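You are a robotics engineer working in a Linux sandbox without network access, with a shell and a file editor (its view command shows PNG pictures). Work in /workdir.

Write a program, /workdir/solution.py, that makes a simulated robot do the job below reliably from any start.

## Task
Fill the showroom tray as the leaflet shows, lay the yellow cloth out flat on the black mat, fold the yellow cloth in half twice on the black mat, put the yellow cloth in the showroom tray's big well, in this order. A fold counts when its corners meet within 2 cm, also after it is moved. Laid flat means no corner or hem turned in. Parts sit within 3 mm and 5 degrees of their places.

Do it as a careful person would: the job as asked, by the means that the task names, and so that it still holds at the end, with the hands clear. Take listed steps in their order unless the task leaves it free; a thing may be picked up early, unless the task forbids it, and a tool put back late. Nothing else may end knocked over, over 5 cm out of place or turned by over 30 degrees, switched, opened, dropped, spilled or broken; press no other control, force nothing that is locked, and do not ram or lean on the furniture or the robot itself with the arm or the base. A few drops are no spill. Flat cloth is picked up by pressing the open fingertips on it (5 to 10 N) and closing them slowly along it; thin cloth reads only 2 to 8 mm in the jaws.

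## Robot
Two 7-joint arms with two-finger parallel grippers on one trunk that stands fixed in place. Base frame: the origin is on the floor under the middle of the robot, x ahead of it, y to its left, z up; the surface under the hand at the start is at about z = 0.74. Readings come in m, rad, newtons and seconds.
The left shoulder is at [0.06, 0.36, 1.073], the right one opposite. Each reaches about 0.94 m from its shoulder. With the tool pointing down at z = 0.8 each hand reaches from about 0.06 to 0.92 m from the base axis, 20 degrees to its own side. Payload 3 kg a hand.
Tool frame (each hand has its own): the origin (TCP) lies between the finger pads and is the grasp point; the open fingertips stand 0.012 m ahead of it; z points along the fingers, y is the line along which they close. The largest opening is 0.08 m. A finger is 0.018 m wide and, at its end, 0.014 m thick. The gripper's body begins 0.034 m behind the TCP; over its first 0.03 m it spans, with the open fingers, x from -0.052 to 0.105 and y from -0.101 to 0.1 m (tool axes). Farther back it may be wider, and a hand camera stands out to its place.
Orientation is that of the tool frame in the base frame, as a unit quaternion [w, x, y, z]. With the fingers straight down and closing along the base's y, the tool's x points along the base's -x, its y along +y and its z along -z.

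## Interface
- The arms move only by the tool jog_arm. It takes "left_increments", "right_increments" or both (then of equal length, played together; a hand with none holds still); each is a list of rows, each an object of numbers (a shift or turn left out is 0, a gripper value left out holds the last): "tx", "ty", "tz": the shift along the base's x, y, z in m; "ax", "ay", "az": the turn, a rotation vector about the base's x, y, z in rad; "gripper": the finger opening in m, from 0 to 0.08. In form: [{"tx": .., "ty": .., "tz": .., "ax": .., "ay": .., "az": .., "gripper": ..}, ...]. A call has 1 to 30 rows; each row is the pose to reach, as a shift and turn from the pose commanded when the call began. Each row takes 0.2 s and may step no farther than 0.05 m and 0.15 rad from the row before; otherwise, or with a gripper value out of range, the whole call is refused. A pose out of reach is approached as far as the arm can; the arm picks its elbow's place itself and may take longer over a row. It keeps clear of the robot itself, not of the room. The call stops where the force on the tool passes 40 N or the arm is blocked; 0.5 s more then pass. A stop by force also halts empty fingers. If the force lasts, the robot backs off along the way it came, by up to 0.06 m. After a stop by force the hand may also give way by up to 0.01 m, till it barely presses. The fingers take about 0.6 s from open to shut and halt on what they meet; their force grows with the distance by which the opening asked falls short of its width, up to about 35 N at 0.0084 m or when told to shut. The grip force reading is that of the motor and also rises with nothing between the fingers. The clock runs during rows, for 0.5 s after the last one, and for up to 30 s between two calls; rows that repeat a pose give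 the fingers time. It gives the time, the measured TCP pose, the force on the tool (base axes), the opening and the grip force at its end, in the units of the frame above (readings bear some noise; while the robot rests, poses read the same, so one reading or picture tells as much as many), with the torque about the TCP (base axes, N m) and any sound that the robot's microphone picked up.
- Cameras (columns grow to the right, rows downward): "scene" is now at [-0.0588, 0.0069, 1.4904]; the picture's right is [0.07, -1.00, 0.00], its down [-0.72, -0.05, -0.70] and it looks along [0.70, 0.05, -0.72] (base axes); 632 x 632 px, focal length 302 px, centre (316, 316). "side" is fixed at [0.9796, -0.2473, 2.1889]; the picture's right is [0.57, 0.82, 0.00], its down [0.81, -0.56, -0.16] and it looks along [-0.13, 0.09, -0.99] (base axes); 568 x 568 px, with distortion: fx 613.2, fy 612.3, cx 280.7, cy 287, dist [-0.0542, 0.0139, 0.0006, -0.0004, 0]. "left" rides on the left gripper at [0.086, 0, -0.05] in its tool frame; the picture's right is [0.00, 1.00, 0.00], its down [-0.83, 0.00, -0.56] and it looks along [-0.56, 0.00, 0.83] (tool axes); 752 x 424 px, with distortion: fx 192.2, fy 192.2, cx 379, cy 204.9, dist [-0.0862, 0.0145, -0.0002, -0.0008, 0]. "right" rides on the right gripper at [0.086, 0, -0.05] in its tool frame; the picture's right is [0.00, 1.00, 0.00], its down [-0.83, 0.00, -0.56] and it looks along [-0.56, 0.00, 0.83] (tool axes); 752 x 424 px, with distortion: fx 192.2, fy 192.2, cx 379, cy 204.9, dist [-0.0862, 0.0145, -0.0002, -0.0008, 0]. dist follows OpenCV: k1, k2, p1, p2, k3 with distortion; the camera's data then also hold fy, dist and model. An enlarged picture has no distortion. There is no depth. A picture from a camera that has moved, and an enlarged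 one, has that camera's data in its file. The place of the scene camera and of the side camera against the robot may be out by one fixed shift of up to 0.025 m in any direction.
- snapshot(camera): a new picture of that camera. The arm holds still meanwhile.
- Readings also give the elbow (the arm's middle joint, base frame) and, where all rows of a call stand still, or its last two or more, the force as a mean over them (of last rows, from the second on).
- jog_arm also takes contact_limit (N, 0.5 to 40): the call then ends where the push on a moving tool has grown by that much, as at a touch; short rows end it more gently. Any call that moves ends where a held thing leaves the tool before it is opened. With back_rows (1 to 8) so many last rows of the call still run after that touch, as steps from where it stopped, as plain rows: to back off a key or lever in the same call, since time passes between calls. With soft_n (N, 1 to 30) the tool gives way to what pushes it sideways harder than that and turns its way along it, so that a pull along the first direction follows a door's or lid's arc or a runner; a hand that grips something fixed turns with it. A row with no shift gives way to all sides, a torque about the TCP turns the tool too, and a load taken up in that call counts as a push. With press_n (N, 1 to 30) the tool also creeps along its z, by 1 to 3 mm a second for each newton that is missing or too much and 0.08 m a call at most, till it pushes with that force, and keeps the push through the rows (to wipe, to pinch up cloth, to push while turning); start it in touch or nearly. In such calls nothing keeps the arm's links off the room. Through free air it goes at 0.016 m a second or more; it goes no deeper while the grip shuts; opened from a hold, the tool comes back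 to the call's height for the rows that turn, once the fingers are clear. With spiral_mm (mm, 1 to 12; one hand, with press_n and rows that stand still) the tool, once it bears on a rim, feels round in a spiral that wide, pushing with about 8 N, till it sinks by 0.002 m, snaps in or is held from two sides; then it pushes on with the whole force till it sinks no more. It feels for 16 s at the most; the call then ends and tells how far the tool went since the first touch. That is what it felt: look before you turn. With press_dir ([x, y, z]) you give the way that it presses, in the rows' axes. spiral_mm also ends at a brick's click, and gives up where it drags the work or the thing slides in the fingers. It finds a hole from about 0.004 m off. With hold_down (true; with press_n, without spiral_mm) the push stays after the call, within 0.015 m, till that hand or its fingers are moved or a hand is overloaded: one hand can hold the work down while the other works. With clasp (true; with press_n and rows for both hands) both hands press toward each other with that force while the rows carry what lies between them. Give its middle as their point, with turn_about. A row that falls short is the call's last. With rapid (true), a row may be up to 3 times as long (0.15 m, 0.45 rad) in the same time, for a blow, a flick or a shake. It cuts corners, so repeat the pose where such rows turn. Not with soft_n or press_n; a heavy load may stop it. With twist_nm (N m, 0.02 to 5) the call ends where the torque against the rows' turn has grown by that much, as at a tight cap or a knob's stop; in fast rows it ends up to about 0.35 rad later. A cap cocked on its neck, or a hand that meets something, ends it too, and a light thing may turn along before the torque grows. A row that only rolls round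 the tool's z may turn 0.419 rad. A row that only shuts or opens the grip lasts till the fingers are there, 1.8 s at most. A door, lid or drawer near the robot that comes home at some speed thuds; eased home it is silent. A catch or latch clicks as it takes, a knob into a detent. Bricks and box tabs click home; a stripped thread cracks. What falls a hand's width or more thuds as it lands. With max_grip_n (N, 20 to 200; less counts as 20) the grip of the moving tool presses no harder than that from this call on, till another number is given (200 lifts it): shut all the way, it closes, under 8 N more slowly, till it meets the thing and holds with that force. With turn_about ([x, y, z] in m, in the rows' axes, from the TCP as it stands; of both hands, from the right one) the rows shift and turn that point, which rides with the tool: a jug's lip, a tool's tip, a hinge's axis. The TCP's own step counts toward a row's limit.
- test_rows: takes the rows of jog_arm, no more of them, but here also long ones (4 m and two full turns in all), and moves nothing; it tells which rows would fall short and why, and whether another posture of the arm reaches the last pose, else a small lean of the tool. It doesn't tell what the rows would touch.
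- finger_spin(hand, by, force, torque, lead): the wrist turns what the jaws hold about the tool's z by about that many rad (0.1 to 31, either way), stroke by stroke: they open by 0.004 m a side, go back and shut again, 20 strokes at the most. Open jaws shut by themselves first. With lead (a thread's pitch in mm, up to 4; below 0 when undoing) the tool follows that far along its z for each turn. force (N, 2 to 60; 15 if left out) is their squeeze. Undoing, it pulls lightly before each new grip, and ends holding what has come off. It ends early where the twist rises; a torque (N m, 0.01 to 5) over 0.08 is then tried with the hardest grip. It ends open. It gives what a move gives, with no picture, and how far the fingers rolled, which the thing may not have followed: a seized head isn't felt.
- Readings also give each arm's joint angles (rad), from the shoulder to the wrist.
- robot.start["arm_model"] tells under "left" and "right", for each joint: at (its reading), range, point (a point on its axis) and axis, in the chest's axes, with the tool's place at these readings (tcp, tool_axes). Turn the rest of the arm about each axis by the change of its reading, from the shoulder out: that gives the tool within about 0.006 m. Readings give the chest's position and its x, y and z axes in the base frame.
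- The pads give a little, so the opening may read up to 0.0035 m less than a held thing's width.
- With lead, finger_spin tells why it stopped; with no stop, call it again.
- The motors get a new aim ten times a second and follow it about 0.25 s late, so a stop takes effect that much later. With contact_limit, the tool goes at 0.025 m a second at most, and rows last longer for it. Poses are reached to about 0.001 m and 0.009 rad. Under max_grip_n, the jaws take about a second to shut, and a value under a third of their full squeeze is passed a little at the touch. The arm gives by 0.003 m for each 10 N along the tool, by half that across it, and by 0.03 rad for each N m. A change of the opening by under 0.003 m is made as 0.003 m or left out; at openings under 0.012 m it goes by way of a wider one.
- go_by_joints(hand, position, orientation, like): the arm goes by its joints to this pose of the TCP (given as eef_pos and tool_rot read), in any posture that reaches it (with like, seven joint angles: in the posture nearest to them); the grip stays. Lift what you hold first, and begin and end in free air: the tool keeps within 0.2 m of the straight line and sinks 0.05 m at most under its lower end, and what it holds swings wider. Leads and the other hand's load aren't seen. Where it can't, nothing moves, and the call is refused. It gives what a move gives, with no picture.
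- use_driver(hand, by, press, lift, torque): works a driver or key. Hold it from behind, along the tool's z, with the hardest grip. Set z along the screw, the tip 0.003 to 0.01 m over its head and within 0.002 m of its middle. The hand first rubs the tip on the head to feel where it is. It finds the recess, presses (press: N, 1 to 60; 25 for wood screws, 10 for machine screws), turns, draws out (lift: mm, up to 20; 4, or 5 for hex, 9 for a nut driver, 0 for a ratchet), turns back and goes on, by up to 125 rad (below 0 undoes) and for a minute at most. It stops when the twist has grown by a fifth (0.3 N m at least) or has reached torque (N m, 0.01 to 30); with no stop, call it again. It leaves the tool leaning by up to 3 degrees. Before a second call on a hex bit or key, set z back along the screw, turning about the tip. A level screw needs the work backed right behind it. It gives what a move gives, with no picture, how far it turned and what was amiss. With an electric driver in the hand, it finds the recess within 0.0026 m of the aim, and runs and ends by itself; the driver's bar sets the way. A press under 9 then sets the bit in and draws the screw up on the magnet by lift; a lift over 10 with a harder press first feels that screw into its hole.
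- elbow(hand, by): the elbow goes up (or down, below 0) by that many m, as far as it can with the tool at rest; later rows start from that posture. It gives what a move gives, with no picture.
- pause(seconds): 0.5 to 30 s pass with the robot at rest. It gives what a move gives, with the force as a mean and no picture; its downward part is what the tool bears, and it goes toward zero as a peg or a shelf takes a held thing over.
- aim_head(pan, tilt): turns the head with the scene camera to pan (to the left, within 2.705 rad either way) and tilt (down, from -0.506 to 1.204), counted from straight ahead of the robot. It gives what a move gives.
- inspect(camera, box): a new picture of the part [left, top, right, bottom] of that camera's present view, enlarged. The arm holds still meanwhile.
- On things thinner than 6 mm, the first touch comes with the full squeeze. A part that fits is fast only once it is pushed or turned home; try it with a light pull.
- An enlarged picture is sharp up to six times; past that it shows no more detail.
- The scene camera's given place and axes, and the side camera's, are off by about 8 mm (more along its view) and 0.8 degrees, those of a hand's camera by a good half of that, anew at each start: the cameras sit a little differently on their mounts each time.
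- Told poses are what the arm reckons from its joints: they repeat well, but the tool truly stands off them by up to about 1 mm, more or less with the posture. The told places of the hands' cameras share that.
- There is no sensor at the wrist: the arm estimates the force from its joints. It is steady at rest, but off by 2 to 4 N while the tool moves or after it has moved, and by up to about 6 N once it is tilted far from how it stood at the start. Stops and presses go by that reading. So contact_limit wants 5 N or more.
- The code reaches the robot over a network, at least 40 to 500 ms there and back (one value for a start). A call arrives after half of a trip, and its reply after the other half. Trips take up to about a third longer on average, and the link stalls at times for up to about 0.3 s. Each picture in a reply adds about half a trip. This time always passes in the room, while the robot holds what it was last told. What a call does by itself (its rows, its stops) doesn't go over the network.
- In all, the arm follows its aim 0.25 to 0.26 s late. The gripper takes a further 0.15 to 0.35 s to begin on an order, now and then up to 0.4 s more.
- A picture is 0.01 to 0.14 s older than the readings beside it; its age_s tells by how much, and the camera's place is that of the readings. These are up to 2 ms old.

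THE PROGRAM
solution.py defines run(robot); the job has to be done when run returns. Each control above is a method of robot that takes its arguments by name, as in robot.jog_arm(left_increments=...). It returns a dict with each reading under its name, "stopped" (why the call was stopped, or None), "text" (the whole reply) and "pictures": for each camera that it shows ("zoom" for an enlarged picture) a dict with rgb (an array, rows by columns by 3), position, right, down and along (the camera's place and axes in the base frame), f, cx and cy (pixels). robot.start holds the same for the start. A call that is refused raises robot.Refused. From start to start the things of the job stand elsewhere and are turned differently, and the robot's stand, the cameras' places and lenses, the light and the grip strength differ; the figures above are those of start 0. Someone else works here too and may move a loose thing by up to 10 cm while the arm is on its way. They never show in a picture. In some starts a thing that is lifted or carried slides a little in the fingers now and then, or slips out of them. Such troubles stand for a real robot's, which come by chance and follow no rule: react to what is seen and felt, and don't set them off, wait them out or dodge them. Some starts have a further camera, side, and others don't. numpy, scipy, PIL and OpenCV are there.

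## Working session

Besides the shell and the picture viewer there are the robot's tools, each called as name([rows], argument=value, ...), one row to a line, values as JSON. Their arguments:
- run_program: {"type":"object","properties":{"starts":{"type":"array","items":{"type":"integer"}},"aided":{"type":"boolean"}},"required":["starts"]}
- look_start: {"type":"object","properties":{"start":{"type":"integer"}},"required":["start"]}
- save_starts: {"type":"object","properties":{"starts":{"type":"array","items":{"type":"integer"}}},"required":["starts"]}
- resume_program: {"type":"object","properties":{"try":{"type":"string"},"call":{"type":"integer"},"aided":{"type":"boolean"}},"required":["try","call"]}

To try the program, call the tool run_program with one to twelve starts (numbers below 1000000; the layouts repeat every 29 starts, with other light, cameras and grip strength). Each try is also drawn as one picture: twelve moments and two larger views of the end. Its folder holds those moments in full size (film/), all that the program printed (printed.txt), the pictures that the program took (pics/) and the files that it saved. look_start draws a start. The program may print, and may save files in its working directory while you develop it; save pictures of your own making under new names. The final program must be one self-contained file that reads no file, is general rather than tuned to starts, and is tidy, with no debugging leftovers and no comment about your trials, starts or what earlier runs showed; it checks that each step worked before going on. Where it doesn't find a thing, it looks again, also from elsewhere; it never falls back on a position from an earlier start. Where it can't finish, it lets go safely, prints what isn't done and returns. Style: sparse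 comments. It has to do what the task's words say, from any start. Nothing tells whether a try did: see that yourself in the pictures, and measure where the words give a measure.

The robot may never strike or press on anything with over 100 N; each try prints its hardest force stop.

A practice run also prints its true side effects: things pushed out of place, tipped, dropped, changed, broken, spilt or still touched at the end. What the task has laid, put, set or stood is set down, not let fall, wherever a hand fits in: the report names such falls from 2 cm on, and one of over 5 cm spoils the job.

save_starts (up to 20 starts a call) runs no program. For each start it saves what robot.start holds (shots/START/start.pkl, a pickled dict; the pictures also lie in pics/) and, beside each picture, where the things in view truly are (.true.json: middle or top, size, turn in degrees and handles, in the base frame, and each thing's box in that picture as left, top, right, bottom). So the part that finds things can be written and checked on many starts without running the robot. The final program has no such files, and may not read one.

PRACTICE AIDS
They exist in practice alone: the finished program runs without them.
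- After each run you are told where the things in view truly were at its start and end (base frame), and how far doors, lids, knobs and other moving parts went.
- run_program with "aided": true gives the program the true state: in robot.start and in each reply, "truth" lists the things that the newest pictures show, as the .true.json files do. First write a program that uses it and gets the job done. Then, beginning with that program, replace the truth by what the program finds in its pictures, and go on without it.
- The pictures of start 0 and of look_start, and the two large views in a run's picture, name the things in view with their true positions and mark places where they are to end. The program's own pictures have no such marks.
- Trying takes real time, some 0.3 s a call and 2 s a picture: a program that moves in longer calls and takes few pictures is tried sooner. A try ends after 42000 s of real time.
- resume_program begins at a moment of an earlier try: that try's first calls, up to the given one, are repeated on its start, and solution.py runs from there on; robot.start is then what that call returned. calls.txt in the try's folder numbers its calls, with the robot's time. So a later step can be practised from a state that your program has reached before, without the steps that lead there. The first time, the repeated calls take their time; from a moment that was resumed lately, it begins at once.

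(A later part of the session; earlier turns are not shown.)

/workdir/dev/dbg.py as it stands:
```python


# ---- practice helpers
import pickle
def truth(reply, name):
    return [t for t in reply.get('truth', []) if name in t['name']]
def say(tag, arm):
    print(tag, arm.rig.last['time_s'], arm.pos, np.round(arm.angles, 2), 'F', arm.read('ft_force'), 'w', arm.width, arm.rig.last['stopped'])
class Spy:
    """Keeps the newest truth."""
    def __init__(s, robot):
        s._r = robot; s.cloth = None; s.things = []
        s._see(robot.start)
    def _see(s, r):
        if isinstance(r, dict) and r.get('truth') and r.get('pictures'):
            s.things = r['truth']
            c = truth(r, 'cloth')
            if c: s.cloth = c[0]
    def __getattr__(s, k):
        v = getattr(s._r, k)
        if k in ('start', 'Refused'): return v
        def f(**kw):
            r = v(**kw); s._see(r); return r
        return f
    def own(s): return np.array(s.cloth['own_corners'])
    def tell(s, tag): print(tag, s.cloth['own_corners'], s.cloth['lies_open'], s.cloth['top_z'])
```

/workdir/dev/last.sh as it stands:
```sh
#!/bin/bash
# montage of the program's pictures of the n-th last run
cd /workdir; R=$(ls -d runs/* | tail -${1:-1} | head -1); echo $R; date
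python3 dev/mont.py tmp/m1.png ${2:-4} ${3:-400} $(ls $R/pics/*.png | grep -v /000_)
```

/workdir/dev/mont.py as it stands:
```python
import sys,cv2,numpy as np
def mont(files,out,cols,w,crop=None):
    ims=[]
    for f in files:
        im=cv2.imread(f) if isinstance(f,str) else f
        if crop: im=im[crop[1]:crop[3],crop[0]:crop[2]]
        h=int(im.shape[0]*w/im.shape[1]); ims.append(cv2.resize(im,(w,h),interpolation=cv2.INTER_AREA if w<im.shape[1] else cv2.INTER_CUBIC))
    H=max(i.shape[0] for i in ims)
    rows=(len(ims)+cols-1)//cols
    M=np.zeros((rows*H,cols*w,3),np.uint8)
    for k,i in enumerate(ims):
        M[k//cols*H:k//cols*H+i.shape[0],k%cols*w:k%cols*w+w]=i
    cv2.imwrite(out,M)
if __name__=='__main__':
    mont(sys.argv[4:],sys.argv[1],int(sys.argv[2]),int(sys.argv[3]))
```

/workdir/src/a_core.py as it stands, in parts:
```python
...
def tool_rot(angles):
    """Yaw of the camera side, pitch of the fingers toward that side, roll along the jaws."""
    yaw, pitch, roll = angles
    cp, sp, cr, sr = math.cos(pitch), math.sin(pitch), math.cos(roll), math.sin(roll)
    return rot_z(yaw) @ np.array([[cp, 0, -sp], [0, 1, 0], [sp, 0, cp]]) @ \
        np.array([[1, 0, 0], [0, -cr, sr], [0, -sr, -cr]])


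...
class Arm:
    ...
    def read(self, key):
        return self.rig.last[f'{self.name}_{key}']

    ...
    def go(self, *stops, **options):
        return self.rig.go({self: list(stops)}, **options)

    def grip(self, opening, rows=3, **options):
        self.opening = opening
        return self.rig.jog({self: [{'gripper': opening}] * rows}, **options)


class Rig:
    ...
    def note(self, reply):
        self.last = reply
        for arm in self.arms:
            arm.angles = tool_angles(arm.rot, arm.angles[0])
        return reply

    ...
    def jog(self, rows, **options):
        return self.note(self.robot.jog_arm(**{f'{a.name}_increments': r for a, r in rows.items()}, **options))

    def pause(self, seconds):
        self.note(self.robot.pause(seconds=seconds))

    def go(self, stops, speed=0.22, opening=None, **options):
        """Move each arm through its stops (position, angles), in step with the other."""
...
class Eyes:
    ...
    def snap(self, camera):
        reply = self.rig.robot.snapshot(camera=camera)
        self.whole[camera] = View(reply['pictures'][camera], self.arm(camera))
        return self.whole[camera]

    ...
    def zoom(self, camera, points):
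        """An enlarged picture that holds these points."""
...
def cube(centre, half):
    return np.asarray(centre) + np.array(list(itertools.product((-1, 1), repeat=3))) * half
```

resume_program(try="006_start24", call=12, aided=true)

```text
start 24: the program ran to its end; ended at 114 s after 68 calls; force stops 0; side effects: none; picture: runs/007_start24/film.png
truly, at the start (base frame, m): small cleaner bottle middle [0.65, -0.111, 0.78], turned 95.0 degrees; round watch charger middle [0.565, -0.222, 0.746], turned -15.0 degrees; green watch head middle [0.702, -0.288, 0.745], turned -81.0 degrees; green strap pack middle [0.747, -0.106, 0.772], turned -67.0 degrees; round watch charger middle [0.633, -0.275, 0.746], turned 111.0 degrees; purple watch head middle [0.849, -0.292, 0.745], turned -18.0 degrees; purple strap pack middle [0.891, -0.178, 0.772], turned -47.0 degrees; round watch charger middle [0.663, -0.19, 0.746], turned -28.0 degrees; orange watch head middle [0.56, -0.282, 0.745], turned -69.0 degrees; orange strap pack middle [0.767, -0.277, 0.772], turned 92.0 degrees; round watch charger middle [0.827, -0.146, 0.746], turned 34.0 degrees; red watch head middle [0.597, -0.058, 0.747], turned 113.0 degrees; red strap pack middle [0.593, -0.115, 0.772], turned 167.0 degrees; yellow cloth middle [0.781, 0.123, 0.76], its own corners [[0.769, 0.218, 0.743], [0.765, 0.137, 0.743], [0.765, 0.001, 0.743], [0.709, 0.136, 0.746]], 28% lying open; black mat top [0.73, 0.14, 0.742], turned -90.0 degrees; showroom tray's big well top [0.638, -0.435, 0.748], turned -90.0 degrees
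truly, at the end (base frame, m): small cleaner bottle middle [0.65, -0.111, 0.78], turned 95.0 degrees; round watch charger middle [0.565, -0.222, 0.746], turned -15.0 degrees; green watch head middle [0.702, -0.288, 0.745], turned -81.0 degrees; green strap pack middle [0.747, -0.106, 0.772], turned -67.0 degrees; round watch charger middle [0.633, -0.275, 0.746], turned 111.0 degrees; purple watch head middle [0.849, -0.292, 0.745], turned -18.0 degrees; purple strap pack middle [0.891, -0.178, 0.772], turned -47.0 degrees; round watch charger middle [0.663, -0.19, 0.746], turned -28.0 degrees; orange watch head middle [0.56, -0.282, 0.745], turned -69.0 degrees; orange strap pack middle [0.767, -0.277, 0.772], turned 92.0 degrees; round watch charger middle [0.827, -0.146, 0.746], turned 34.0 degrees; red watch head middle [0.597, -0.058, 0.747], turned 113.0 degrees; red strap pack middle [0.593, -0.115, 0.772], turned 167.0 degrees; yellow cloth middle [0.698, 0.165, 0.751], its own corners [[0.675, 0.319, 0.743], [0.612, 0.162, 0.743], [0.75, 0.025, 0.746], [0.718, 0.082, 0.765]], 35% lying open; black mat top [0.73, 0.14, 0.742], turned -90.0 degrees; showroom tray's big well top [0.638, -0.435, 0.748], turned -90.0 degrees
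own 32.4 [0.7364 0.0651 0.7554] [-2.75 -0.   -0.  ] F [-1.1, -0.8, 4.0] w 0.0234 None
pinch 34.8 [0.7365 0.0661 0.7554] [-2.75 -0.    0.  ] F [-0.7, 2.0, 7.0] w 0.0 None
lifted 36.0 [0.7361 0.0647 0.7915] [-2.75  0.    0.01] F [-2.2, 0.7, 2.5] w 0.0 None
 [[0.667, 0.322, 0.742], [0.616, 0.173, 0.743], [0.75, 0.032, 0.743], [0.717, 0.109, 0.745]] 0.35 0.778
-- 0.03 0 0.03 0 [0.75  0.032 0.743] [-0.37955636  0.92516862]
down 45.6 [0.7391 0.0602 0.7555] [-1.18 -0.   -0.  ] F [-0.5, -0.7, 4.5] w 0.0297 None
pinch 49.2 [0.7399 0.0601 0.7551] [-1.18 -0.01  0.01] F [-0.2, -1.0, 6.9] w 0.0 None
lifted 50.4 [0.7385 0.0593 0.7912] [-1.18 -0.   -0.  ] F [-0.5, -0.1, 1.4] w 0.0 None
 [[0.666, 0.322, 0.742], [0.616, 0.173, 0.743], [0.751, 0.03, 0.743], [0.714, 0.109, 0.745]] 0.35 0.778
-- 0.012 0.5 0.04 0.12 [0.753 0.03  0.743] [-0.38544459  0.92273098]
down 60.5 [0.7474 0.04   0.759 ] [-2.74  0.    0.11] F [-1.4, -0.2, 6.8] w 0.0399 None
pinch 62.7 [0.7476 0.0399 0.7567] [-2.74  0.    0.11] F [-2.8, -0.3, 7.2] w 0.0 None
lifted 63.7 [0.7469 0.0387 0.794 ] [-2.74  0.    0.11] F [-0.7, 1.2, 2.9] w 0.0 None
 [[0.666, 0.322, 0.742], [0.615, 0.172, 0.743], [0.754, 0.026, 0.743], [0.728, 0.095, 0.744]] 0.35 0.779
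-- 0.012 0.5 0.04 -0.12 [0.751 0.026 0.743] [-0.35650648  0.93429285]
down 71.9 [0.7466 0.0372 0.7576] [-2.78  0.   -0.11] F [-6.0, -1.0, 7.2] w 0.0399 None
pinch 74.5 [0.7469 0.037  0.7551] [-2.78 -0.01 -0.12] F [-1.8, -1.0, 6.7] w 0.0 None
lifted 75.6 [0.7467 0.0379 0.792 ] [-2.78 -0.   -0.12] F [1.4, 0.5, 3.3] w 0.0 None
 [[0.666, 0.322, 0.742], [0.615, 0.172, 0.743], [0.749, 0.031, 0.743], [0.727, 0.097, 0.745]] 0.35 0.779
-- 0.02 0 0.05 0 [0.749 0.031 0.743] [-0.35599533  0.93448773]
down 86.1 [0.7428 0.0501 0.7556] [-1.21  0.    0.01] F [-0.7, 0.0, 6.8] w 0.0497 None
pinch 93.7 [0.7432 0.05   0.7556] [-1.22 -0.    0.01] F [-1.2, 1.6, 8.1] w 0.0028 None
lifted 95.4 [0.7417 0.0499 0.7916] [-1.21  0.    0.  ] F [0.5, 1.3, 1.6] w 0.0028 None
 [[0.666, 0.322, 0.742], [0.612, 0.166, 0.743], [0.746, 0.031, 0.769], [0.723, 0.092, 0.79]] 0.31 0.798
-- 0.026 0.5 0.016 0 [0.747 0.018 0.749] [-0.32006597  0.94739526]
down 105.8 [0.7396 0.0428 0.7565] [ 0.32 -0.    0.  ] F [-2.3, 0.8, 4.9] w 0.0157 None
pinch 108.8 [0.7397 0.0431 0.7565] [0.32 0.   0.01] F [-1.7, 1.4, 7.2] w 0.0 None
lifted 109.8 [0.739  0.0416 0.7936] [ 0.32 -0.    0.  ] F [-0.6, 0.0, 0.8] w 0.0 None
 [[0.675, 0.319, 0.743], [0.612, 0.162, 0.743], [0.747, 0.017, 0.746], [0.724, 0.076, 0.756]] 0.34 0.778
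```

```bash
cd /workdir; dev/last.sh 1 6 310
```

```text
runs/007_start24
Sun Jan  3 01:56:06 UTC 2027
```

View /workdir/tmp/m1.png

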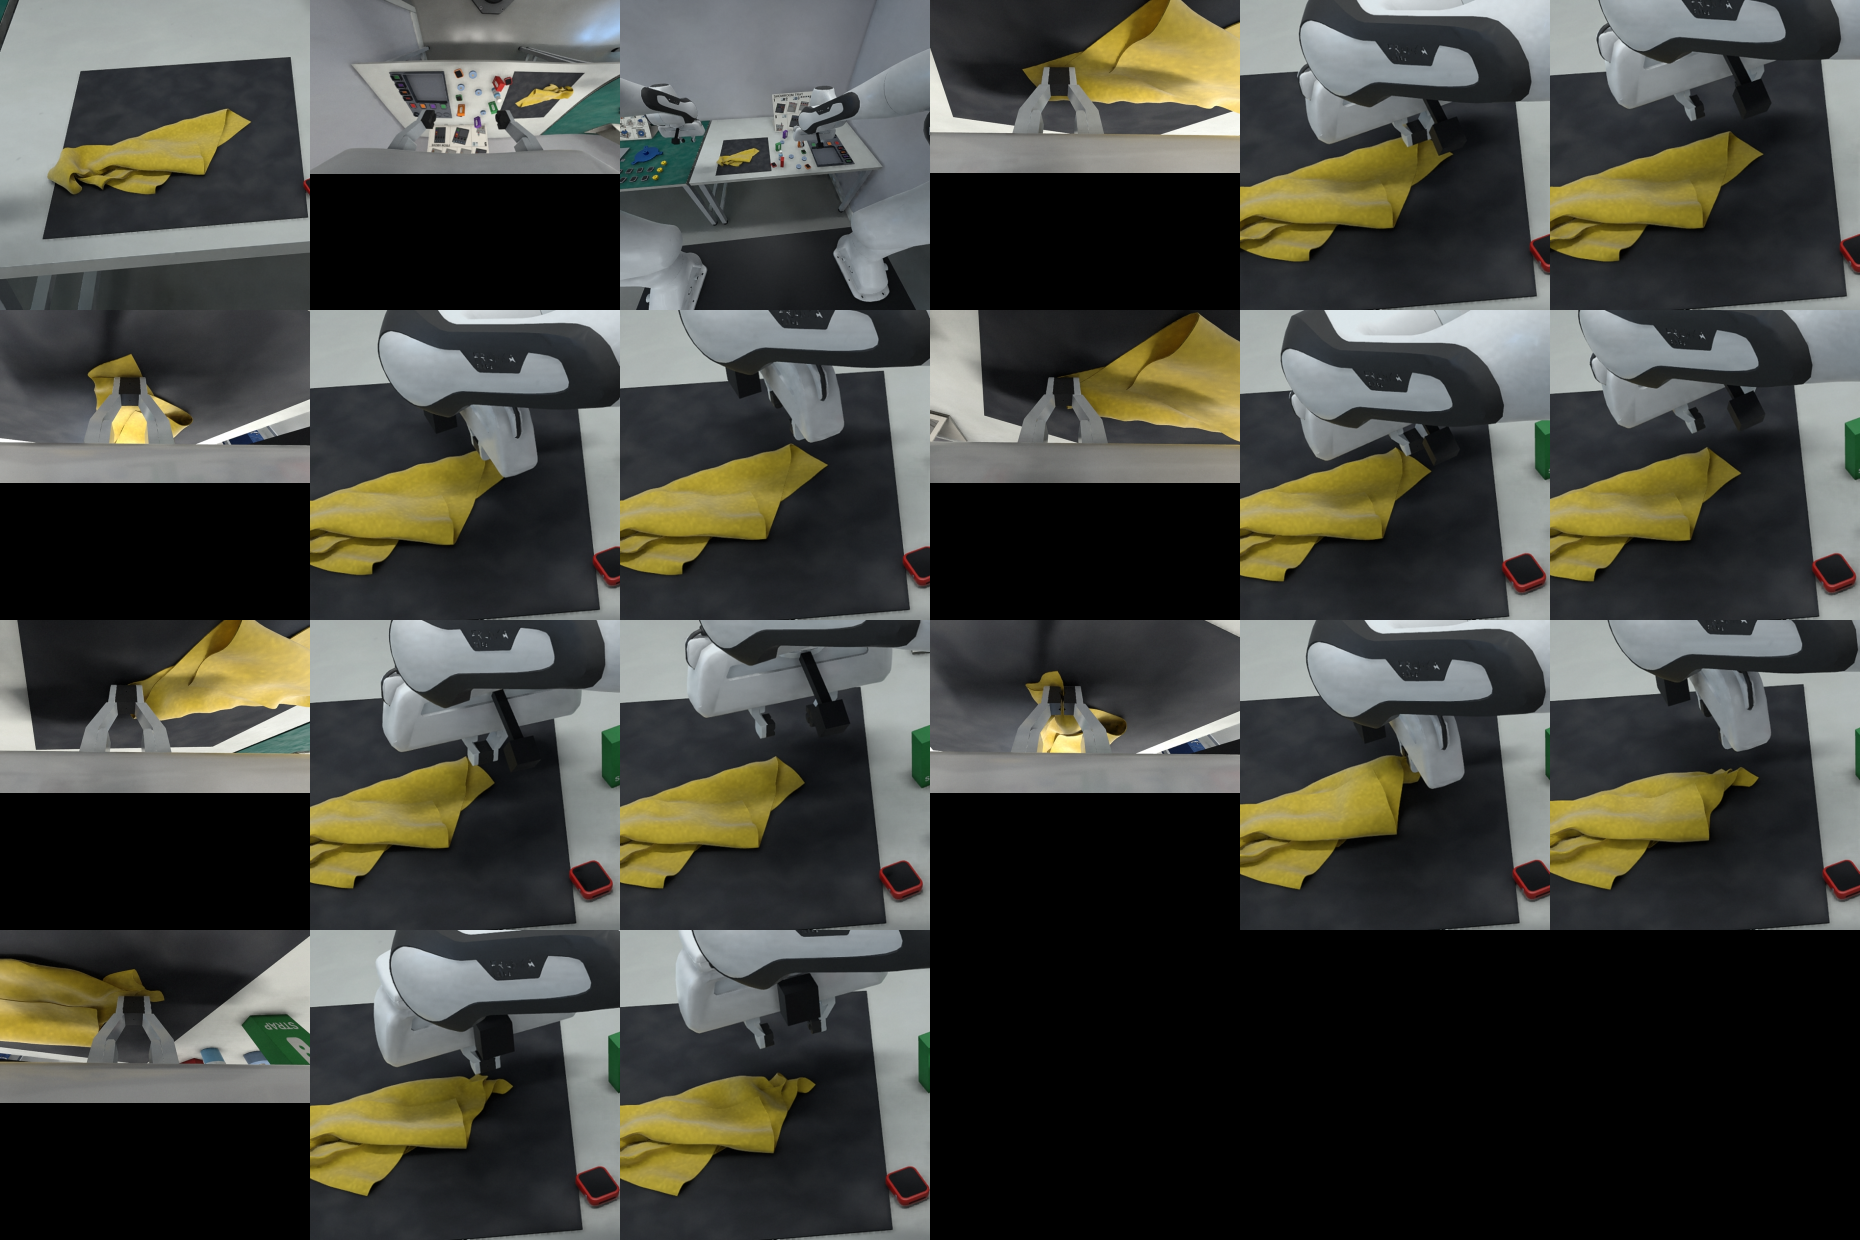

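```bash
cd /workdir; cat > dev/e3.py <<'E'

MAT = 0.742
def run(robot):
    robot = Spy(robot)
    rig = Rig(robot); eyes = Eyes(rig); L, R = rig.left, rig.right
    L.go(([0.66, 0.03, 1.26], None))
    rig.pause(1)
    eyes.zoom('scene', cube([0.68, 0.0, 1.1], [0.05, 0.15, 0.2])); robot.tell('hang')
    o = robot.own(); tip = o[np.argmin(o[:, 2])]
    a = np.array([0.75, 1.2, 0]); z = tool_rot(a)[:, 2]
    g = tip + [0, 0, 0.018]
    R.go((g - z * 0.2 + [0, 0, 0.05], a), (g - z * 0.08, a), opening=0.08); say('pre', R)
    eyes.snap('right'); robot.tell('')
    R.go((g, a), speed=0.1)
    eyes.snap('right')
    R.grip(0.0, 5); say('grip', R)
    eyes.snap('right')
    rig.go({L: [([0.66, 0.2, 1.15], None), ([0.66, 0.2, 1.0], None)], R: [([0.68, -0.04, 1.05], (0.75, 0.8, 0)), ([0.66, -0.04, 1.12], (0.3, 0.0, 0))]})
    say('swap', R)
    eyes.zoom('scene', cube([0.68, 0.06, 1.0], [0.05, 0.2, 0.2])); robot.tell('diag')
    L.grip(0.05); L.go(([0.6, 0.4, 1.05], None))
    rig.pause(2)
    for k in range(6):
        eyes.zoom('scene', cube([0.66, -0.04, 0.96], [0.05, 0.15, 0.2])); robot.tell('hang2')
        if k < 5:
            R.go((R.pos, R.angles + [-0.8, 0, 0])); rig.pause(1)
E
cat src/a_core.py dev/dbg.py dev/e3.py > solution.py
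```

```text
(no output)
```

resume_program(try="006_start24", call=8, aided=true)

```text
start 24: the program ran to its end; ended at 69 s after 32 calls; force stops 0; side effects: sh cloth is still touched; picture: runs/008_start24/film.png
truly, at the start (base frame, m): small cleaner bottle middle [0.65, -0.111, 0.78], turned 95.0 degrees; round watch charger middle [0.565, -0.222, 0.746], turned -15.0 degrees; green watch head middle [0.702, -0.288, 0.745], turned -81.0 degrees; green strap pack middle [0.747, -0.106, 0.772], turned -67.0 degrees; round watch charger middle [0.633, -0.275, 0.746], turned 111.0 degrees; purple watch head middle [0.849, -0.292, 0.745], turned -18.0 degrees; purple strap pack middle [0.891, -0.178, 0.772], turned -47.0 degrees; round watch charger middle [0.663, -0.19, 0.746], turned -28.0 degrees; orange watch head middle [0.56, -0.282, 0.745], turned -69.0 degrees; orange strap pack middle [0.767, -0.277, 0.772], turned 92.0 degrees; round watch charger middle [0.827, -0.146, 0.746], turned 34.0 degrees; red watch head middle [0.597, -0.058, 0.747], turned 113.0 degrees; red strap pack middle [0.593, -0.115, 0.772], turned 167.0 degrees; yellow cloth middle [0.781, 0.123, 0.76], its own corners [[0.769, 0.218, 0.743], [0.765, 0.137, 0.743], [0.765, 0.001, 0.743], [0.709, 0.136, 0.746]], 28% lying open; black mat top [0.73, 0.14, 0.742], turned -90.0 degrees; showroom tray's big well top [0.638, -0.435, 0.748], turned -90.0 degrees
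truly, at the end (base frame, m): small cleaner bottle middle [0.65, -0.111, 0.78], turned 95.0 degrees; round watch charger middle [0.565, -0.222, 0.746], turned -15.0 degrees; green watch head middle [0.702, -0.288, 0.745], turned -81.0 degrees; green strap pack middle [0.747, -0.106, 0.772], turned -67.0 degrees; round watch charger middle [0.633, -0.275, 0.746], turned 111.0 degrees; purple watch head middle [0.849, -0.292, 0.745], turned -18.0 degrees; purple strap pack middle [0.891, -0.178, 0.772], turned -47.0 degrees; round watch charger middle [0.663, -0.19, 0.746], turned -28.0 degrees; orange watch head middle [0.56, -0.282, 0.745], turned -69.0 degrees; orange strap pack middle [0.767, -0.277, 0.772], turned 92.0 degrees; round watch charger middle [0.827, -0.146, 0.746], turned 34.0 degrees; red watch head middle [0.597, -0.058, 0.747], turned 113.0 degrees; red strap pack middle [0.593, -0.115, 0.772], turned 167.0 degrees; yellow cloth middle [0.638, -0.02, 0.947], its own corners [[0.654, 0.007, 0.767], [0.662, -0.066, 0.9], [0.669, -0.045, 1.115], [0.648, 0.027, 0.886]], 10% lying open; black mat top [0.73, 0.14, 0.742], turned -90.0 degrees; showroom tray's big well top [0.638, -0.435, 0.748], turned -90.0 degrees
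hang [[0.648, 0.058, 1.232], [0.593, 0.033, 1.115], [0.697, 0.071, 0.976], [0.698, 0.022, 1.081]] 0.11 1.276
pre 34.9 [0.6427 0.019  1.023 ] [0.73 1.2  0.02] F [-0.8, 0.3, 0.5] w 0.0801 None
 [[0.649, 0.058, 1.232], [0.601, 0.048, 1.114], [0.7, 0.066, 0.975], [0.702, 0.022, 1.082]] 0.1 1.276
grip 39.8 [0.6966 0.072  0.994 ] [0.75 1.2  0.  ] F [-0.9, -0.7, -0.5] w 0.0021 None
swap 43.7 [ 0.6594 -0.0385  1.1194] [ 0.3  -0.01 -0.  ] F [-0.7, 4.3, -0.2] w 0.0021 None
diag [[0.646, 0.226, 0.972], [0.653, 0.071, 0.928], [0.646, -0.041, 1.114], [0.703, 0.053, 1.072]] 0.22 1.127
hang2 [[0.683, -0.038, 0.767], [0.627, -0.021, 0.905], [0.646, -0.043, 1.115], [0.726, -0.041, 0.885]] 0.11 1.128
hang2 [[0.68, -0.053, 0.767], [0.657, 0.002, 0.904], [0.648, -0.032, 1.114], [0.705, -0.094, 0.886]] 0.1 1.128
hang2 [[0.657, -0.064, 0.767], [0.675, -0.01, 0.903], [0.657, -0.026, 1.114], [0.636, -0.118, 0.89]] 0.11 1.128
hang2 [[0.638, -0.056, 0.767], [0.695, -0.029, 0.903], [0.666, -0.028, 1.115], [0.583, -0.073, 0.89]] 0.1 1.128
hang2 [[0.632, -0.035, 0.766], [0.689, -0.061, 0.902], [0.671, -0.036, 1.114], [0.586, -0.007, 0.889]] 0.11 1.128
hang2 [[0.654, 0.005, 0.767], [0.662, -0.067, 0.9], [0.669, -0.045, 1.115], [0.649, 0.027, 0.886]] 0.1 1.128
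```

```bash
cd /workdir; dev/last.sh 1 5 380
```

```text
runs/008_start24
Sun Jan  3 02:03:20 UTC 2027
```

View /workdir/tmp/m1.png

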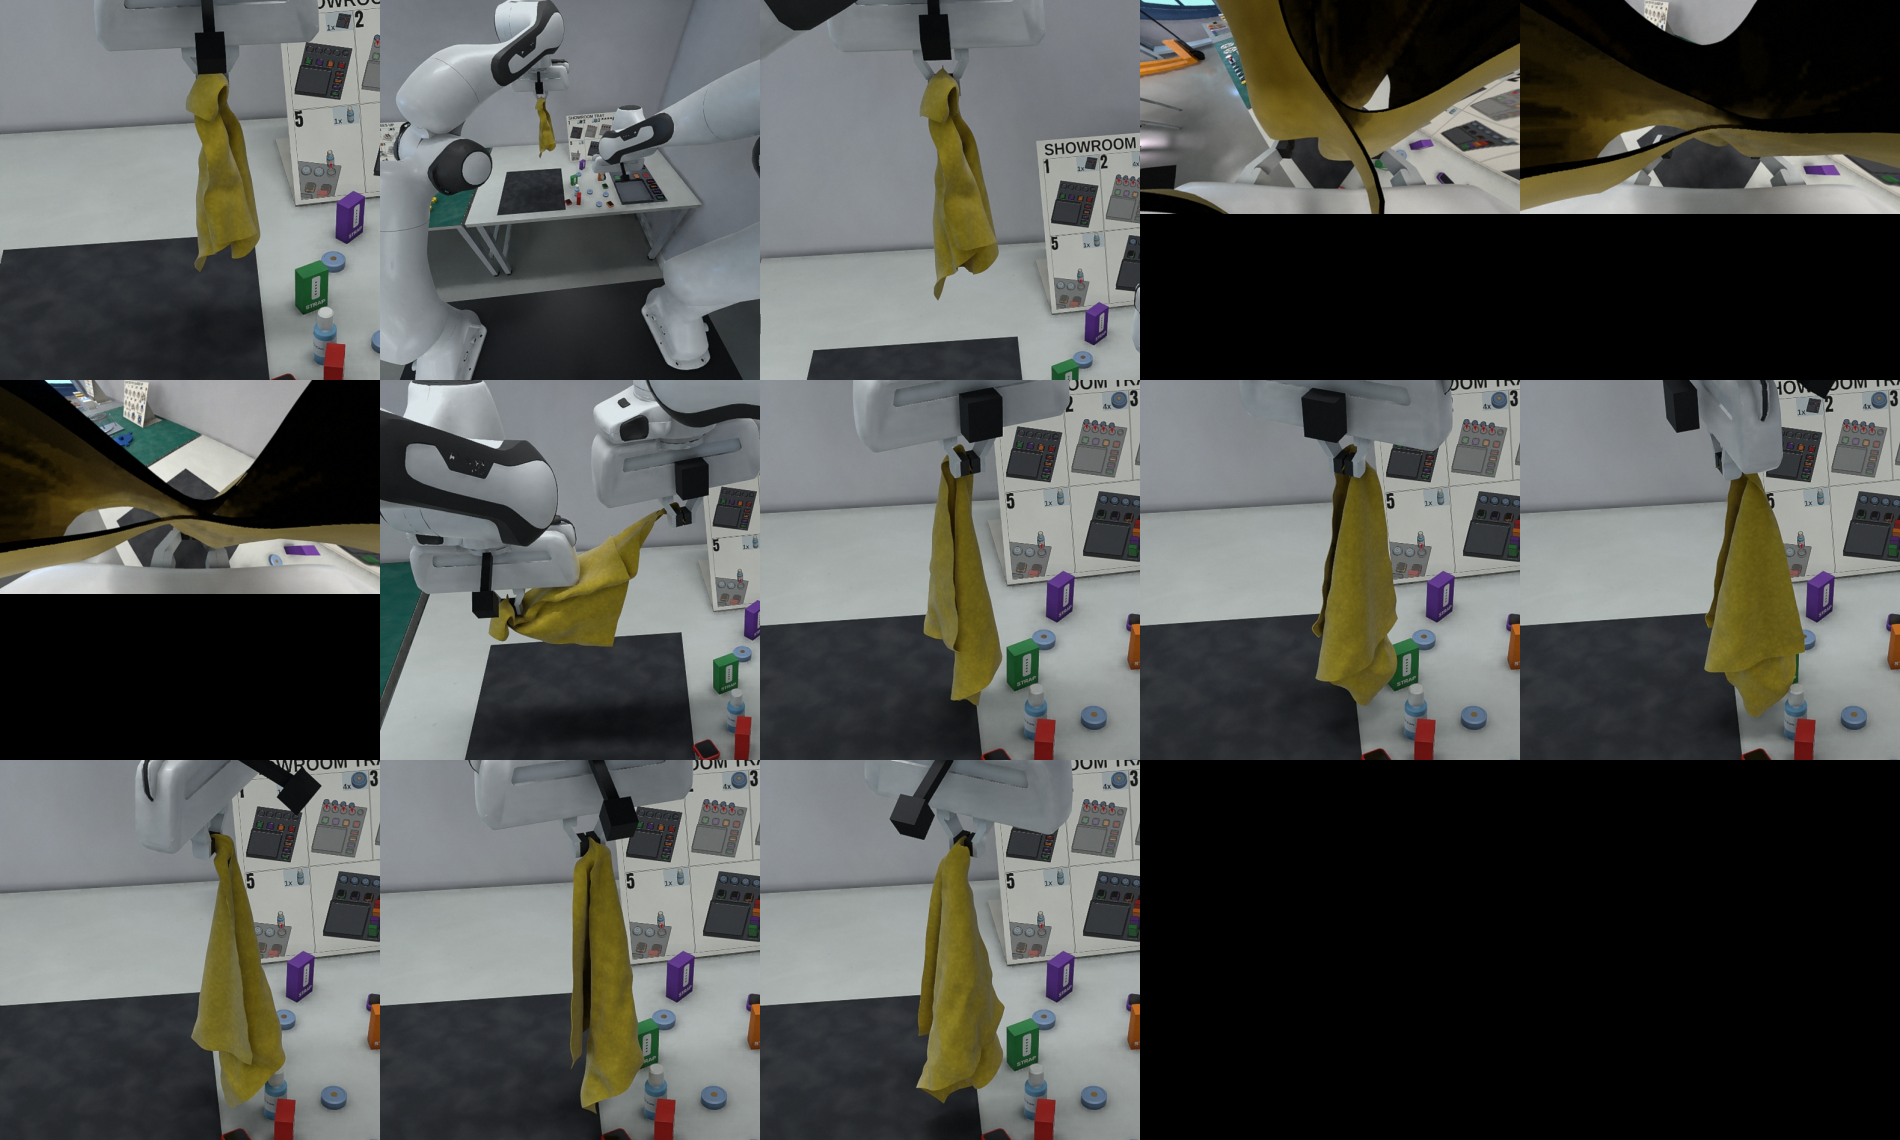

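```bash
cd /workdir; cat > dev/e4.py <<'E'

MAT = 0.742
def run(robot):
    robot = Spy(robot)
    rig = Rig(robot); eyes = Eyes(rig); L, R = rig.left, rig.right
    R.angles[0] = -3.7; rig.note(rig.last)
    R.go(([0.68, -0.02, 1.24], None))
    rig.pause(1.5)
    eyes.zoom('scene', cube([0.68, 0.0, 1.08], [0.05, 0.15, 0.2])); robot.tell('hang')
    o = robot.own(); tip = o[3]
    a = np.array([2.1, -1.2, 0]); z = tool_rot(a)[:, 2]
    g = tip + [0, 0, 0.012] + z * 0.008
    L.go((g - z * 0.22, a), (g - z * 0.1, a), opening=0.05); say('pre', L)
    eyes.snap('left'); robot.tell('')
    L.go((g, a), speed=0.1)
    eyes.snap('left')
    L.grip(0.0, 5); say('grip', L)
    rig.go({L: [([0.72, 0.16, 1.1], (2.6, -0.7, 0)), ([0.74, 0.245, 1.08], (math.pi, -0.4, 0))], R: [([0.72, -0.0, 1.17], (-3.3, -0.2, 0)), ([0.74, 0.02, 1.08], (-math.pi, -0.4, 0))]})
    say('L', L); say('R', R)
    rig.pause(1)
    eyes.zoom('scene', cube([0.74, 0.13, 0.96], [0.05, 0.2, 0.2])); robot.tell('two')
    rig.go({L: [([0.86, 0.245, 1.04], None)], R: [([0.86, 0.02, 1.04], None)]}); say('L', L); say('R', R)
    rig.pause(1)
    rig.go({L: [([0.86, 0.245, 0.99], None), ([0.6, 0.245, 0.775], (math.pi, -0.2, 0))], R: [([0.86, 0.02, 0.99], None), ([0.6, 0.02, 0.775], (-math.pi, -0.2, 0))]}, speed=0.15)
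    eyes.zoom('scene', cube([0.73, 0.14, 0.75], [0.18, 0.2, 0.02])); robot.tell('laid')
    rig.jog({L: [{'gripper': 0.04}] * 3, R: [{'gripper': 0.04}] * 3})
    rig.go({L: [([0.56, 0.25, 0.82], None), ([0.5, 0.45, 1.0], (math.pi, 0, 0))], R: [([0.56, 0.02, 0.82], None), ([0.5, -0.25, 1.0], (-math.pi, 0, 0))]})
    eyes.zoom('scene', cube([0.73, 0.14, 0.75], [0.18, 0.2, 0.02])); robot.tell('free')
E
cat src/a_core.py dev/dbg.py dev/e4.py > solution.py
```

```text
(no output)
```

resume_program(try="008_start24", call=32, aided=true)

```text
start 24: the program ran to its end; ended at 86 s after 19 calls; force stops 0; side effects: none; picture: runs/009_start24/film.png
truly, at the start (base frame, m): small cleaner bottle middle [0.65, -0.111, 0.78], turned 95.0 degrees; round watch charger middle [0.565, -0.222, 0.746], turned -15.0 degrees; green watch head middle [0.702, -0.288, 0.745], turned -81.0 degrees; green strap pack middle [0.747, -0.106, 0.772], turned -67.0 degrees; round watch charger middle [0.633, -0.275, 0.746], turned 111.0 degrees; purple watch head middle [0.849, -0.292, 0.745], turned -18.0 degrees; purple strap pack middle [0.891, -0.178, 0.772], turned -47.0 degrees; round watch charger middle [0.663, -0.19, 0.746], turned -28.0 degrees; orange watch head middle [0.56, -0.282, 0.745], turned -69.0 degrees; orange strap pack middle [0.767, -0.277, 0.772], turned 92.0 degrees; round watch charger middle [0.827, -0.146, 0.746], turned 34.0 degrees; red watch head middle [0.597, -0.058, 0.747], turned 113.0 degrees; red strap pack middle [0.593, -0.115, 0.772], turned 167.0 degrees; yellow cloth middle [0.781, 0.123, 0.76], its own corners [[0.769, 0.218, 0.743], [0.765, 0.137, 0.743], [0.765, 0.001, 0.743], [0.709, 0.136, 0.746]], 28% lying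 open; black mat top [0.73, 0.14, 0.742], turned -90.0 degrees; showroom tray's big well top [0.638, -0.435, 0.748], turned -90.0 degrees
truly, at the end (base frame, m): small cleaner bottle middle [0.65, -0.111, 0.78], turned 95.0 degrees; round watch charger middle [0.565, -0.222, 0.746], turned -15.0 degrees; green watch head middle [0.702, -0.288, 0.745], turned -81.0 degrees; green strap pack middle [0.747, -0.106, 0.772], turned -67.0 degrees; round watch charger middle [0.633, -0.275, 0.746], turned 111.0 degrees; purple watch head middle [0.849, -0.292, 0.745], turned -18.0 degrees; purple strap pack middle [0.891, -0.178, 0.772], turned -47.0 degrees; round watch charger middle [0.663, -0.19, 0.746], turned -28.0 degrees; orange watch head middle [0.56, -0.282, 0.745], turned -69.0 degrees; orange strap pack middle [0.767, -0.277, 0.772], turned 92.0 degrees; round watch charger middle [0.827, -0.146, 0.746], turned 34.0 degrees; red watch head middle [0.597, -0.058, 0.747], turned 113.0 degrees; red strap pack middle [0.593, -0.115, 0.772], turned 167.0 degrees; yellow cloth middle [0.664, -0.053, 0.762], its own corners [[0.656, -0.067, 0.741], [0.705, -0.049, 0.749], [0.716, -0.111, 0.776], [0.591, -0.043, 0.753]], 17% lying open; black mat top [0.73, 0.14, 0.742], turned -90.0 degrees; showroom tray's big well top [0.638, -0.435, 0.748], turned -90.0 degrees
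hang [[0.644, -0.049, 0.807], [0.702, -0.023, 0.943], [0.672, -0.022, 1.155], [0.591, -0.067, 0.93]] 0.1 1.168
pre 68.0 [0.5478 0.0075 0.975 ] [ 2.11 -1.2   0.02] F [0.6, 1.9, 3.6] w 0.05 None
 [[0.643, -0.05, 0.807], [0.699, -0.021, 0.942], [0.672, -0.022, 1.155], [0.593, -0.067, 0.929]] 0.1 1.168
grip 72.3 [ 0.5946 -0.0736  0.94  ] [ 2.09 -1.2  -0.01] F [-0.3, 3.0, 1.7] w 0.0 None
L 73.3 [ 0.618  -0.0314  0.9691] [ 2.18 -1.11 -0.01] F [-1.8, 1.4, 1.8] w 0.0 None
R 73.3 [ 0.6728 -0.0327  1.1613] [-2.22 -0.03 -0.01] F [-1.7, 0.2, 0.9] w 0.0021 None
two [[0.646, -0.047, 0.808], [0.704, -0.023, 0.943], [0.68, -0.021, 1.156], [0.595, -0.059, 0.931]] 0.11 1.169
L 75.8 [ 6.442e-01 -8.000e-04  9.760e-01] [ 2.19 -1.11 -0.  ] F [-1.7, 0.9, 2.0] w 0.0 None
R 75.8 [ 0.6736 -0.0325  1.1607] [-2.22 -0.03 -0.  ] F [-0.8, -0.4, 1.9] w 0.0021 None
laid [[0.65, -0.045, 0.806], [0.709, -0.025, 0.941], [0.681, -0.021, 1.155], [0.597, -0.058, 0.928]] 0.1 1.168
free [[0.656, -0.067, 0.741], [0.705, -0.049, 0.749], [0.716, -0.111, 0.776], [0.591, -0.043, 0.753]] 0.17 0.798
```

```bash
cd /workdir; dev/last.sh 1 4 450
```

```text
runs/009_start24
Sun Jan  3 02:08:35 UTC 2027
```

View /workdir/tmp/m1.png

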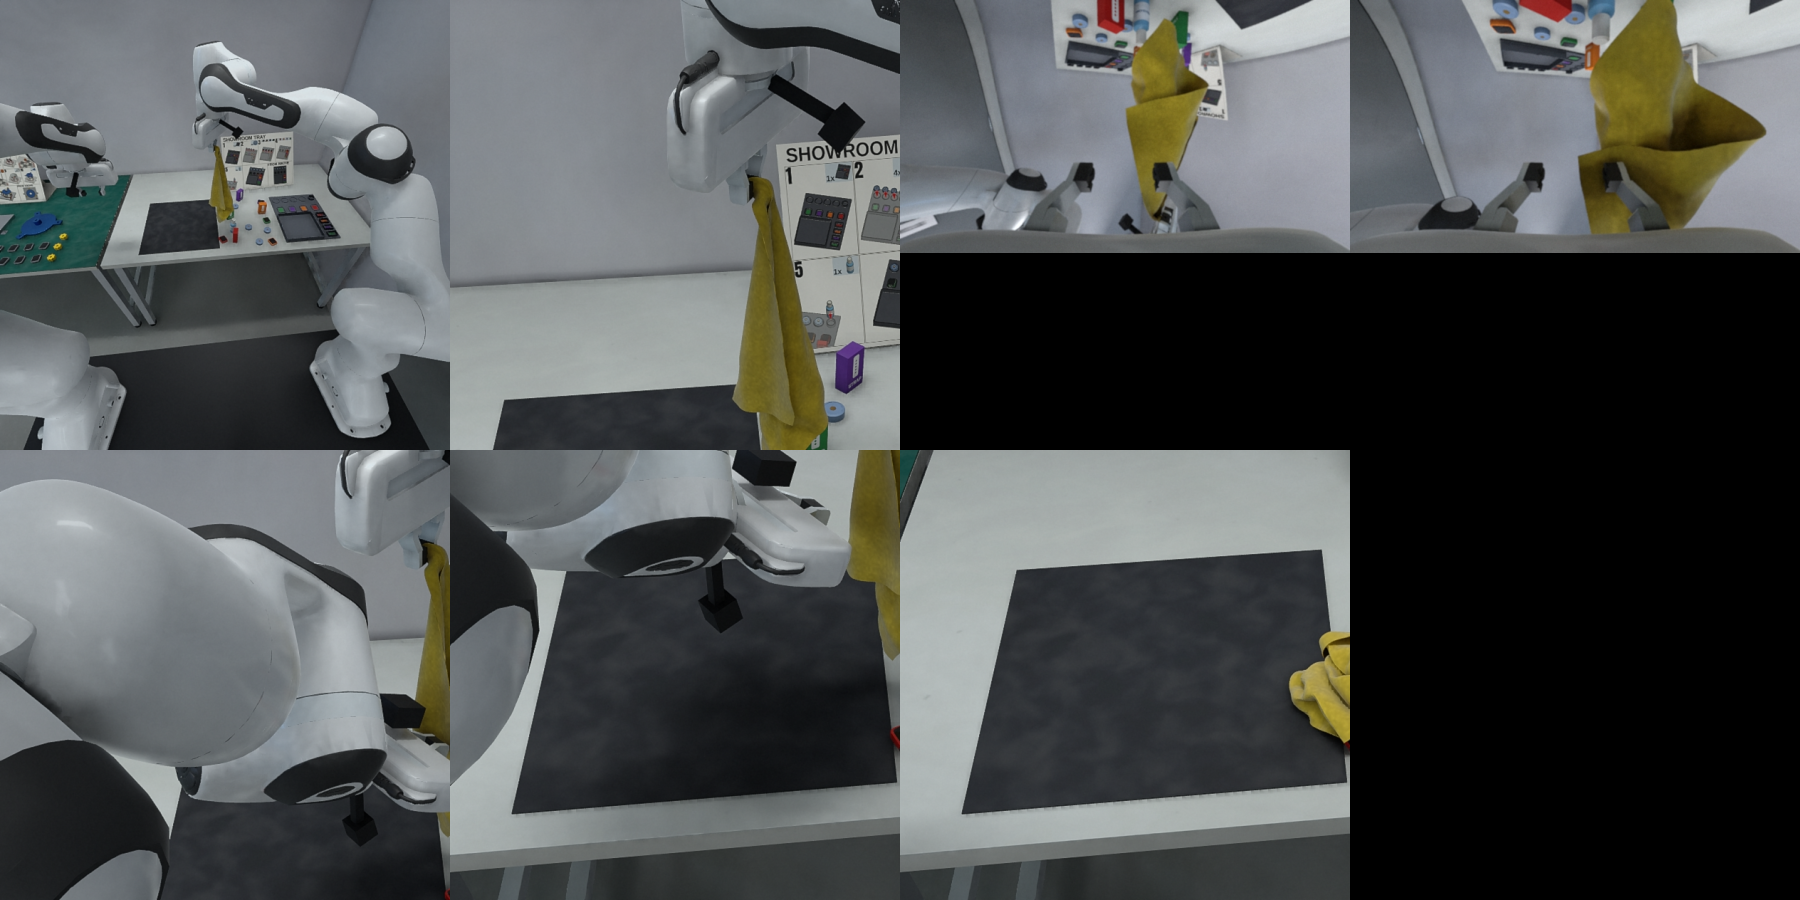

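```bash
cd /workdir; tail -n 14 runs/008_start24/calls.txt | tr '\n' ';'; echo; tail -n 24 runs/009_start24/calls.txt | tr '\n' ';'; python3 - <<'E'
s=open('/workdir/dev/dbg.py').read()
s=s.replace("r = v(**kw); s._see(r); return r","""r = v(**kw); s._see(r)
            if k in ('jog_arm', 'go_by_joints', 'elbow'):
                ex = [l for l in r['text'].split('\\n') if not l.startswith(('left_', 'right_', 'time_s', 'chest', 'head pan', 'left joints allow', 'right joints allow'))]
                if ex: print('   [%s]' % r['time_s'], ' | '.join(ex)[:400])
            return r""")
open('/workdir/dev/dbg.py','w').write(s)
E
cat > dev/e5.py <<'E'

def run(robot):
    robot = Spy(robot)
    rig = Rig(robot); eyes = Eyes(rig); L, R = rig.left, rig.right
    R.angles[0] = -3.0; rig.note(rig.last)
    print(robot.start['text'])
    print(robot.test_rows(right_increments=[{'tz': 0.12}])['text'])
    print(robot.test_rows(right_increments=[{'tx': 0.3, 'tz': -0.3}, {'tx': 0.1}]))
    R.go(([0.68, -0.02, 1.24], None)); print(rig.last['text'])
    R.go(([0.68, -0.02, 1.24], (-math.pi, -0.5, 0))); print(rig.last['text'])
E
cat src/a_core.py dev/dbg.py dev/e5.py > solution.py
```

```text
27 54.0 s pause;28 54.1 s inspect;29 56.0 s jog_arm;30 57.6 s pause;31 57.7 s inspect;32 59.5 s jog_arm;33 61.1 s pause;34 61.2 s inspect;35 63.2 s jog_arm;36 64.8 s pause;37 64.9 s inspect;38 66.8 s jog_arm;39 68.4 s pause;40 68.5 s inspect;
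28 54.1 s inspect;29 56.0 s jog_arm;30 57.6 s pause;31 57.7 s inspect;32 59.5 s jog_arm;33 60.8 s jog_arm;34 62.9 s pause;35 63.0 s snapshot;36 63.2 s inspect;37 68.0 s jog_arm;38 68.1 s snapshot;39 69.9 s jog_arm;40 70.0 s snapshot;41 72.3 s jog_arm;42 73.3 s jog_arm;43 74.8 s pause;44 74.9 s inspect;45 75.8 s jog_arm;46 77.4 s pause;47 78.2 s jog_arm;48 78.3 s inspect;49 80.0 s jog_arm;50 85.8 s jog_arm;51 85.9 s inspect;
```

resume_program(try="008_start24", call=32, aided=true)

```text
start 24: the program ran to its end; ended at 64 s after 4 calls; force stops 0; side effects: sh cloth is still touched; picture: runs/010_start24/film.png
truly, at the start (base frame, m): small cleaner bottle middle [0.65, -0.111, 0.78], turned 95.0 degrees; round watch charger middle [0.565, -0.222, 0.746], turned -15.0 degrees; green watch head middle [0.702, -0.288, 0.745], turned -81.0 degrees; green strap pack middle [0.747, -0.106, 0.772], turned -67.0 degrees; round watch charger middle [0.633, -0.275, 0.746], turned 111.0 degrees; purple watch head middle [0.849, -0.292, 0.745], turned -18.0 degrees; purple strap pack middle [0.891, -0.178, 0.772], turned -47.0 degrees; round watch charger middle [0.663, -0.19, 0.746], turned -28.0 degrees; orange watch head middle [0.56, -0.282, 0.745], turned -69.0 degrees; orange strap pack middle [0.767, -0.277, 0.772], turned 92.0 degrees; round watch charger middle [0.827, -0.146, 0.746], turned 34.0 degrees; red watch head middle [0.597, -0.058, 0.747], turned 113.0 degrees; red strap pack middle [0.593, -0.115, 0.772], turned 167.0 degrees; yellow cloth middle [0.781, 0.123, 0.76], its own corners [[0.769, 0.218, 0.743], [0.765, 0.137, 0.743], [0.765, 0.001, 0.743], [0.709, 0.136, 0.746]], 28% lying open; black mat top [0.73, 0.14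, 0.742], turned -90.0 degrees; showroom tray's big well top [0.638, -0.435, 0.748], turned -90.0 degrees
truly, at the end (base frame, m): small cleaner bottle middle [0.65, -0.111, 0.78], turned 95.0 degrees; round watch charger middle [0.565, -0.222, 0.746], turned -15.0 degrees; green watch head middle [0.702, -0.288, 0.745], turned -81.0 degrees; green strap pack middle [0.747, -0.106, 0.772], turned -67.0 degrees; round watch charger middle [0.633, -0.275, 0.746], turned 111.0 degrees; purple watch head middle [0.849, -0.292, 0.745], turned -18.0 degrees; purple strap pack middle [0.891, -0.178, 0.772], turned -47.0 degrees; round watch charger middle [0.663, -0.19, 0.746], turned -28.0 degrees; orange watch head middle [0.56, -0.282, 0.745], turned -69.0 degrees; orange strap pack middle [0.767, -0.277, 0.772], turned 92.0 degrees; round watch charger middle [0.827, -0.146, 0.746], turned 34.0 degrees; red watch head middle [0.597, -0.058, 0.747], turned 113.0 degrees; red strap pack middle [0.593, -0.115, 0.772], turned 167.0 degrees; yellow cloth middle [0.655, -0.011, 1.055], its own corners [[0.659, 0.016, 0.875], [0.681, -0.055, 1.007], [0.692, -0.019, 1.241], [0.652, 0.04, 0.996]], 11% lying open; black mat top [0.73, 0.14, 0.742], turned -90.0 degrees; showroom tray's big well top [0.638, -0.435, 0.748], turned -90.0 degrees
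loth', 'centre': [0.651, -0.059, 0.948], 'corners': [[0.691, -0.019, 0.859], [0.587, -0.056, 0.888], [0.612, -0.11, 0.859], [0.709, -0.052, 0.912]], 'top_z': 1.128, 'own_corners': [[0.643, -0.054, 0.767], [0.703, -0.044, 0.903], [0.666, -0.028, 1.115], [0.587, -0.056, 0.888]], 'lies_open': 0.11}, {'name': 'black mat', 'top': [0.73, 0.14, 0.742], 'size': [0.36, 0.36], 'yaw': -90.0}, {'name': "showroom tray's big well", 'top': [0.638, -0.435, 0.748], 'size': [0.174, 0.17], 'yaw': -90.0}], 'pictures': {}}
   [61.1] right hand out of reach, approached as far as the arm can: row 2 (row 2: joint 1 at its end (1 is at the shoulder); short by 0.041 m and 0.0 rad)
time_s: 61.1
left_eef_pos: [0.5999, 0.4016, 1.0494]
left_tool_rot: [-0.004, 0.002, 1.0, 0.006]
left_ft_force: [-2.8, 2.6, 1.5]
left_ft_torque: [-0.26, -0.15, -0.08]
left_grip_width: 0.05
left_grasp_force: 0.0
left_joint angles: [0.045, 0.007, -0.119, 2.117, -0.012, 1.025, -0.07]
left_elbow: [0.1449, 0.366, 1.3879]
right_eef_pos: [0.6666, -0.0339, 1.1603]
right_tool_rot: [-0.003, -0.499, 0.866, 0.001]
right_ft_force: [-1.6, -0.1, 0.8]
right_ft_torque: [0.02, -0.22, 0.14]
right_grip_width: 0.0021
right_grasp_force: 23.0
right_joint angles: [2.864, -0.974, -1.611, 1.148, -0.998, 1.775, -0.127]
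right_elbow: [0.3362, -0.3531, 1.2479]
right hand out of reach, approached as far as the arm can: row 2 (row 2: joint 1 at its end (1 is at the shoulder); short by 0.041 m and 0.0 rad)
right joints allow a turn about the tool's z of: [2.094, -3.491]
chest position: [0.0001, -0.0, 1.0731]
chest axes: [[1.0, -0.0001, 0.0], [0.0001, 1.0, 0.0001], [0.0, -0.0001, 1.0]]
head pan, tilt: [-0.106, 0.78]
time_s: 64.1
left_eef_pos: [0.5999, 0.4017, 1.0492]
left_tool_rot: [-0.004, 0.002, 1.0, 0.006]
left_ft_force: [-1.9, 2.6, 0.5]
left_ft_torque: [-0.31, -0.09, -0.08]
left_grip_width: 0.05
left_grasp_force: 0.1
left_joint angles: [0.045, 0.007, -0.119, 2.117, -0.014, 1.025, -0.07]
left_elbow: [0.1449, 0.366, 1.3879]
right_eef_pos: [0.6799, -0.0192, 1.2395]
right_tool_rot: [0.252, 0.0, 0.968, -0.001]
right_ft_force: [-1.2, 0.3, 0.3]
right_ft_torque: [-0.03, -0.03, 0.28]
right_grip_width: 0.0021
right_grasp_force: 23.2
right_joint angles: [2.679, -0.714, -1.618, 1.44, -1.147, 1.363, 1.019]
right_elbow: [0.2849, -0.3801, 1.3091]
right joints allow a turn about the tool's z of: [1.047, -4.712]
chest position: [0.0002, 0.0001, 1.0731]
chest axes: [[1.0, 0.0, 0.0], [0.0, 1.0, -0.0001], [0.0, 0.0001, 1.0]]
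head pan, tilt: [-0.106, 0.78]
```

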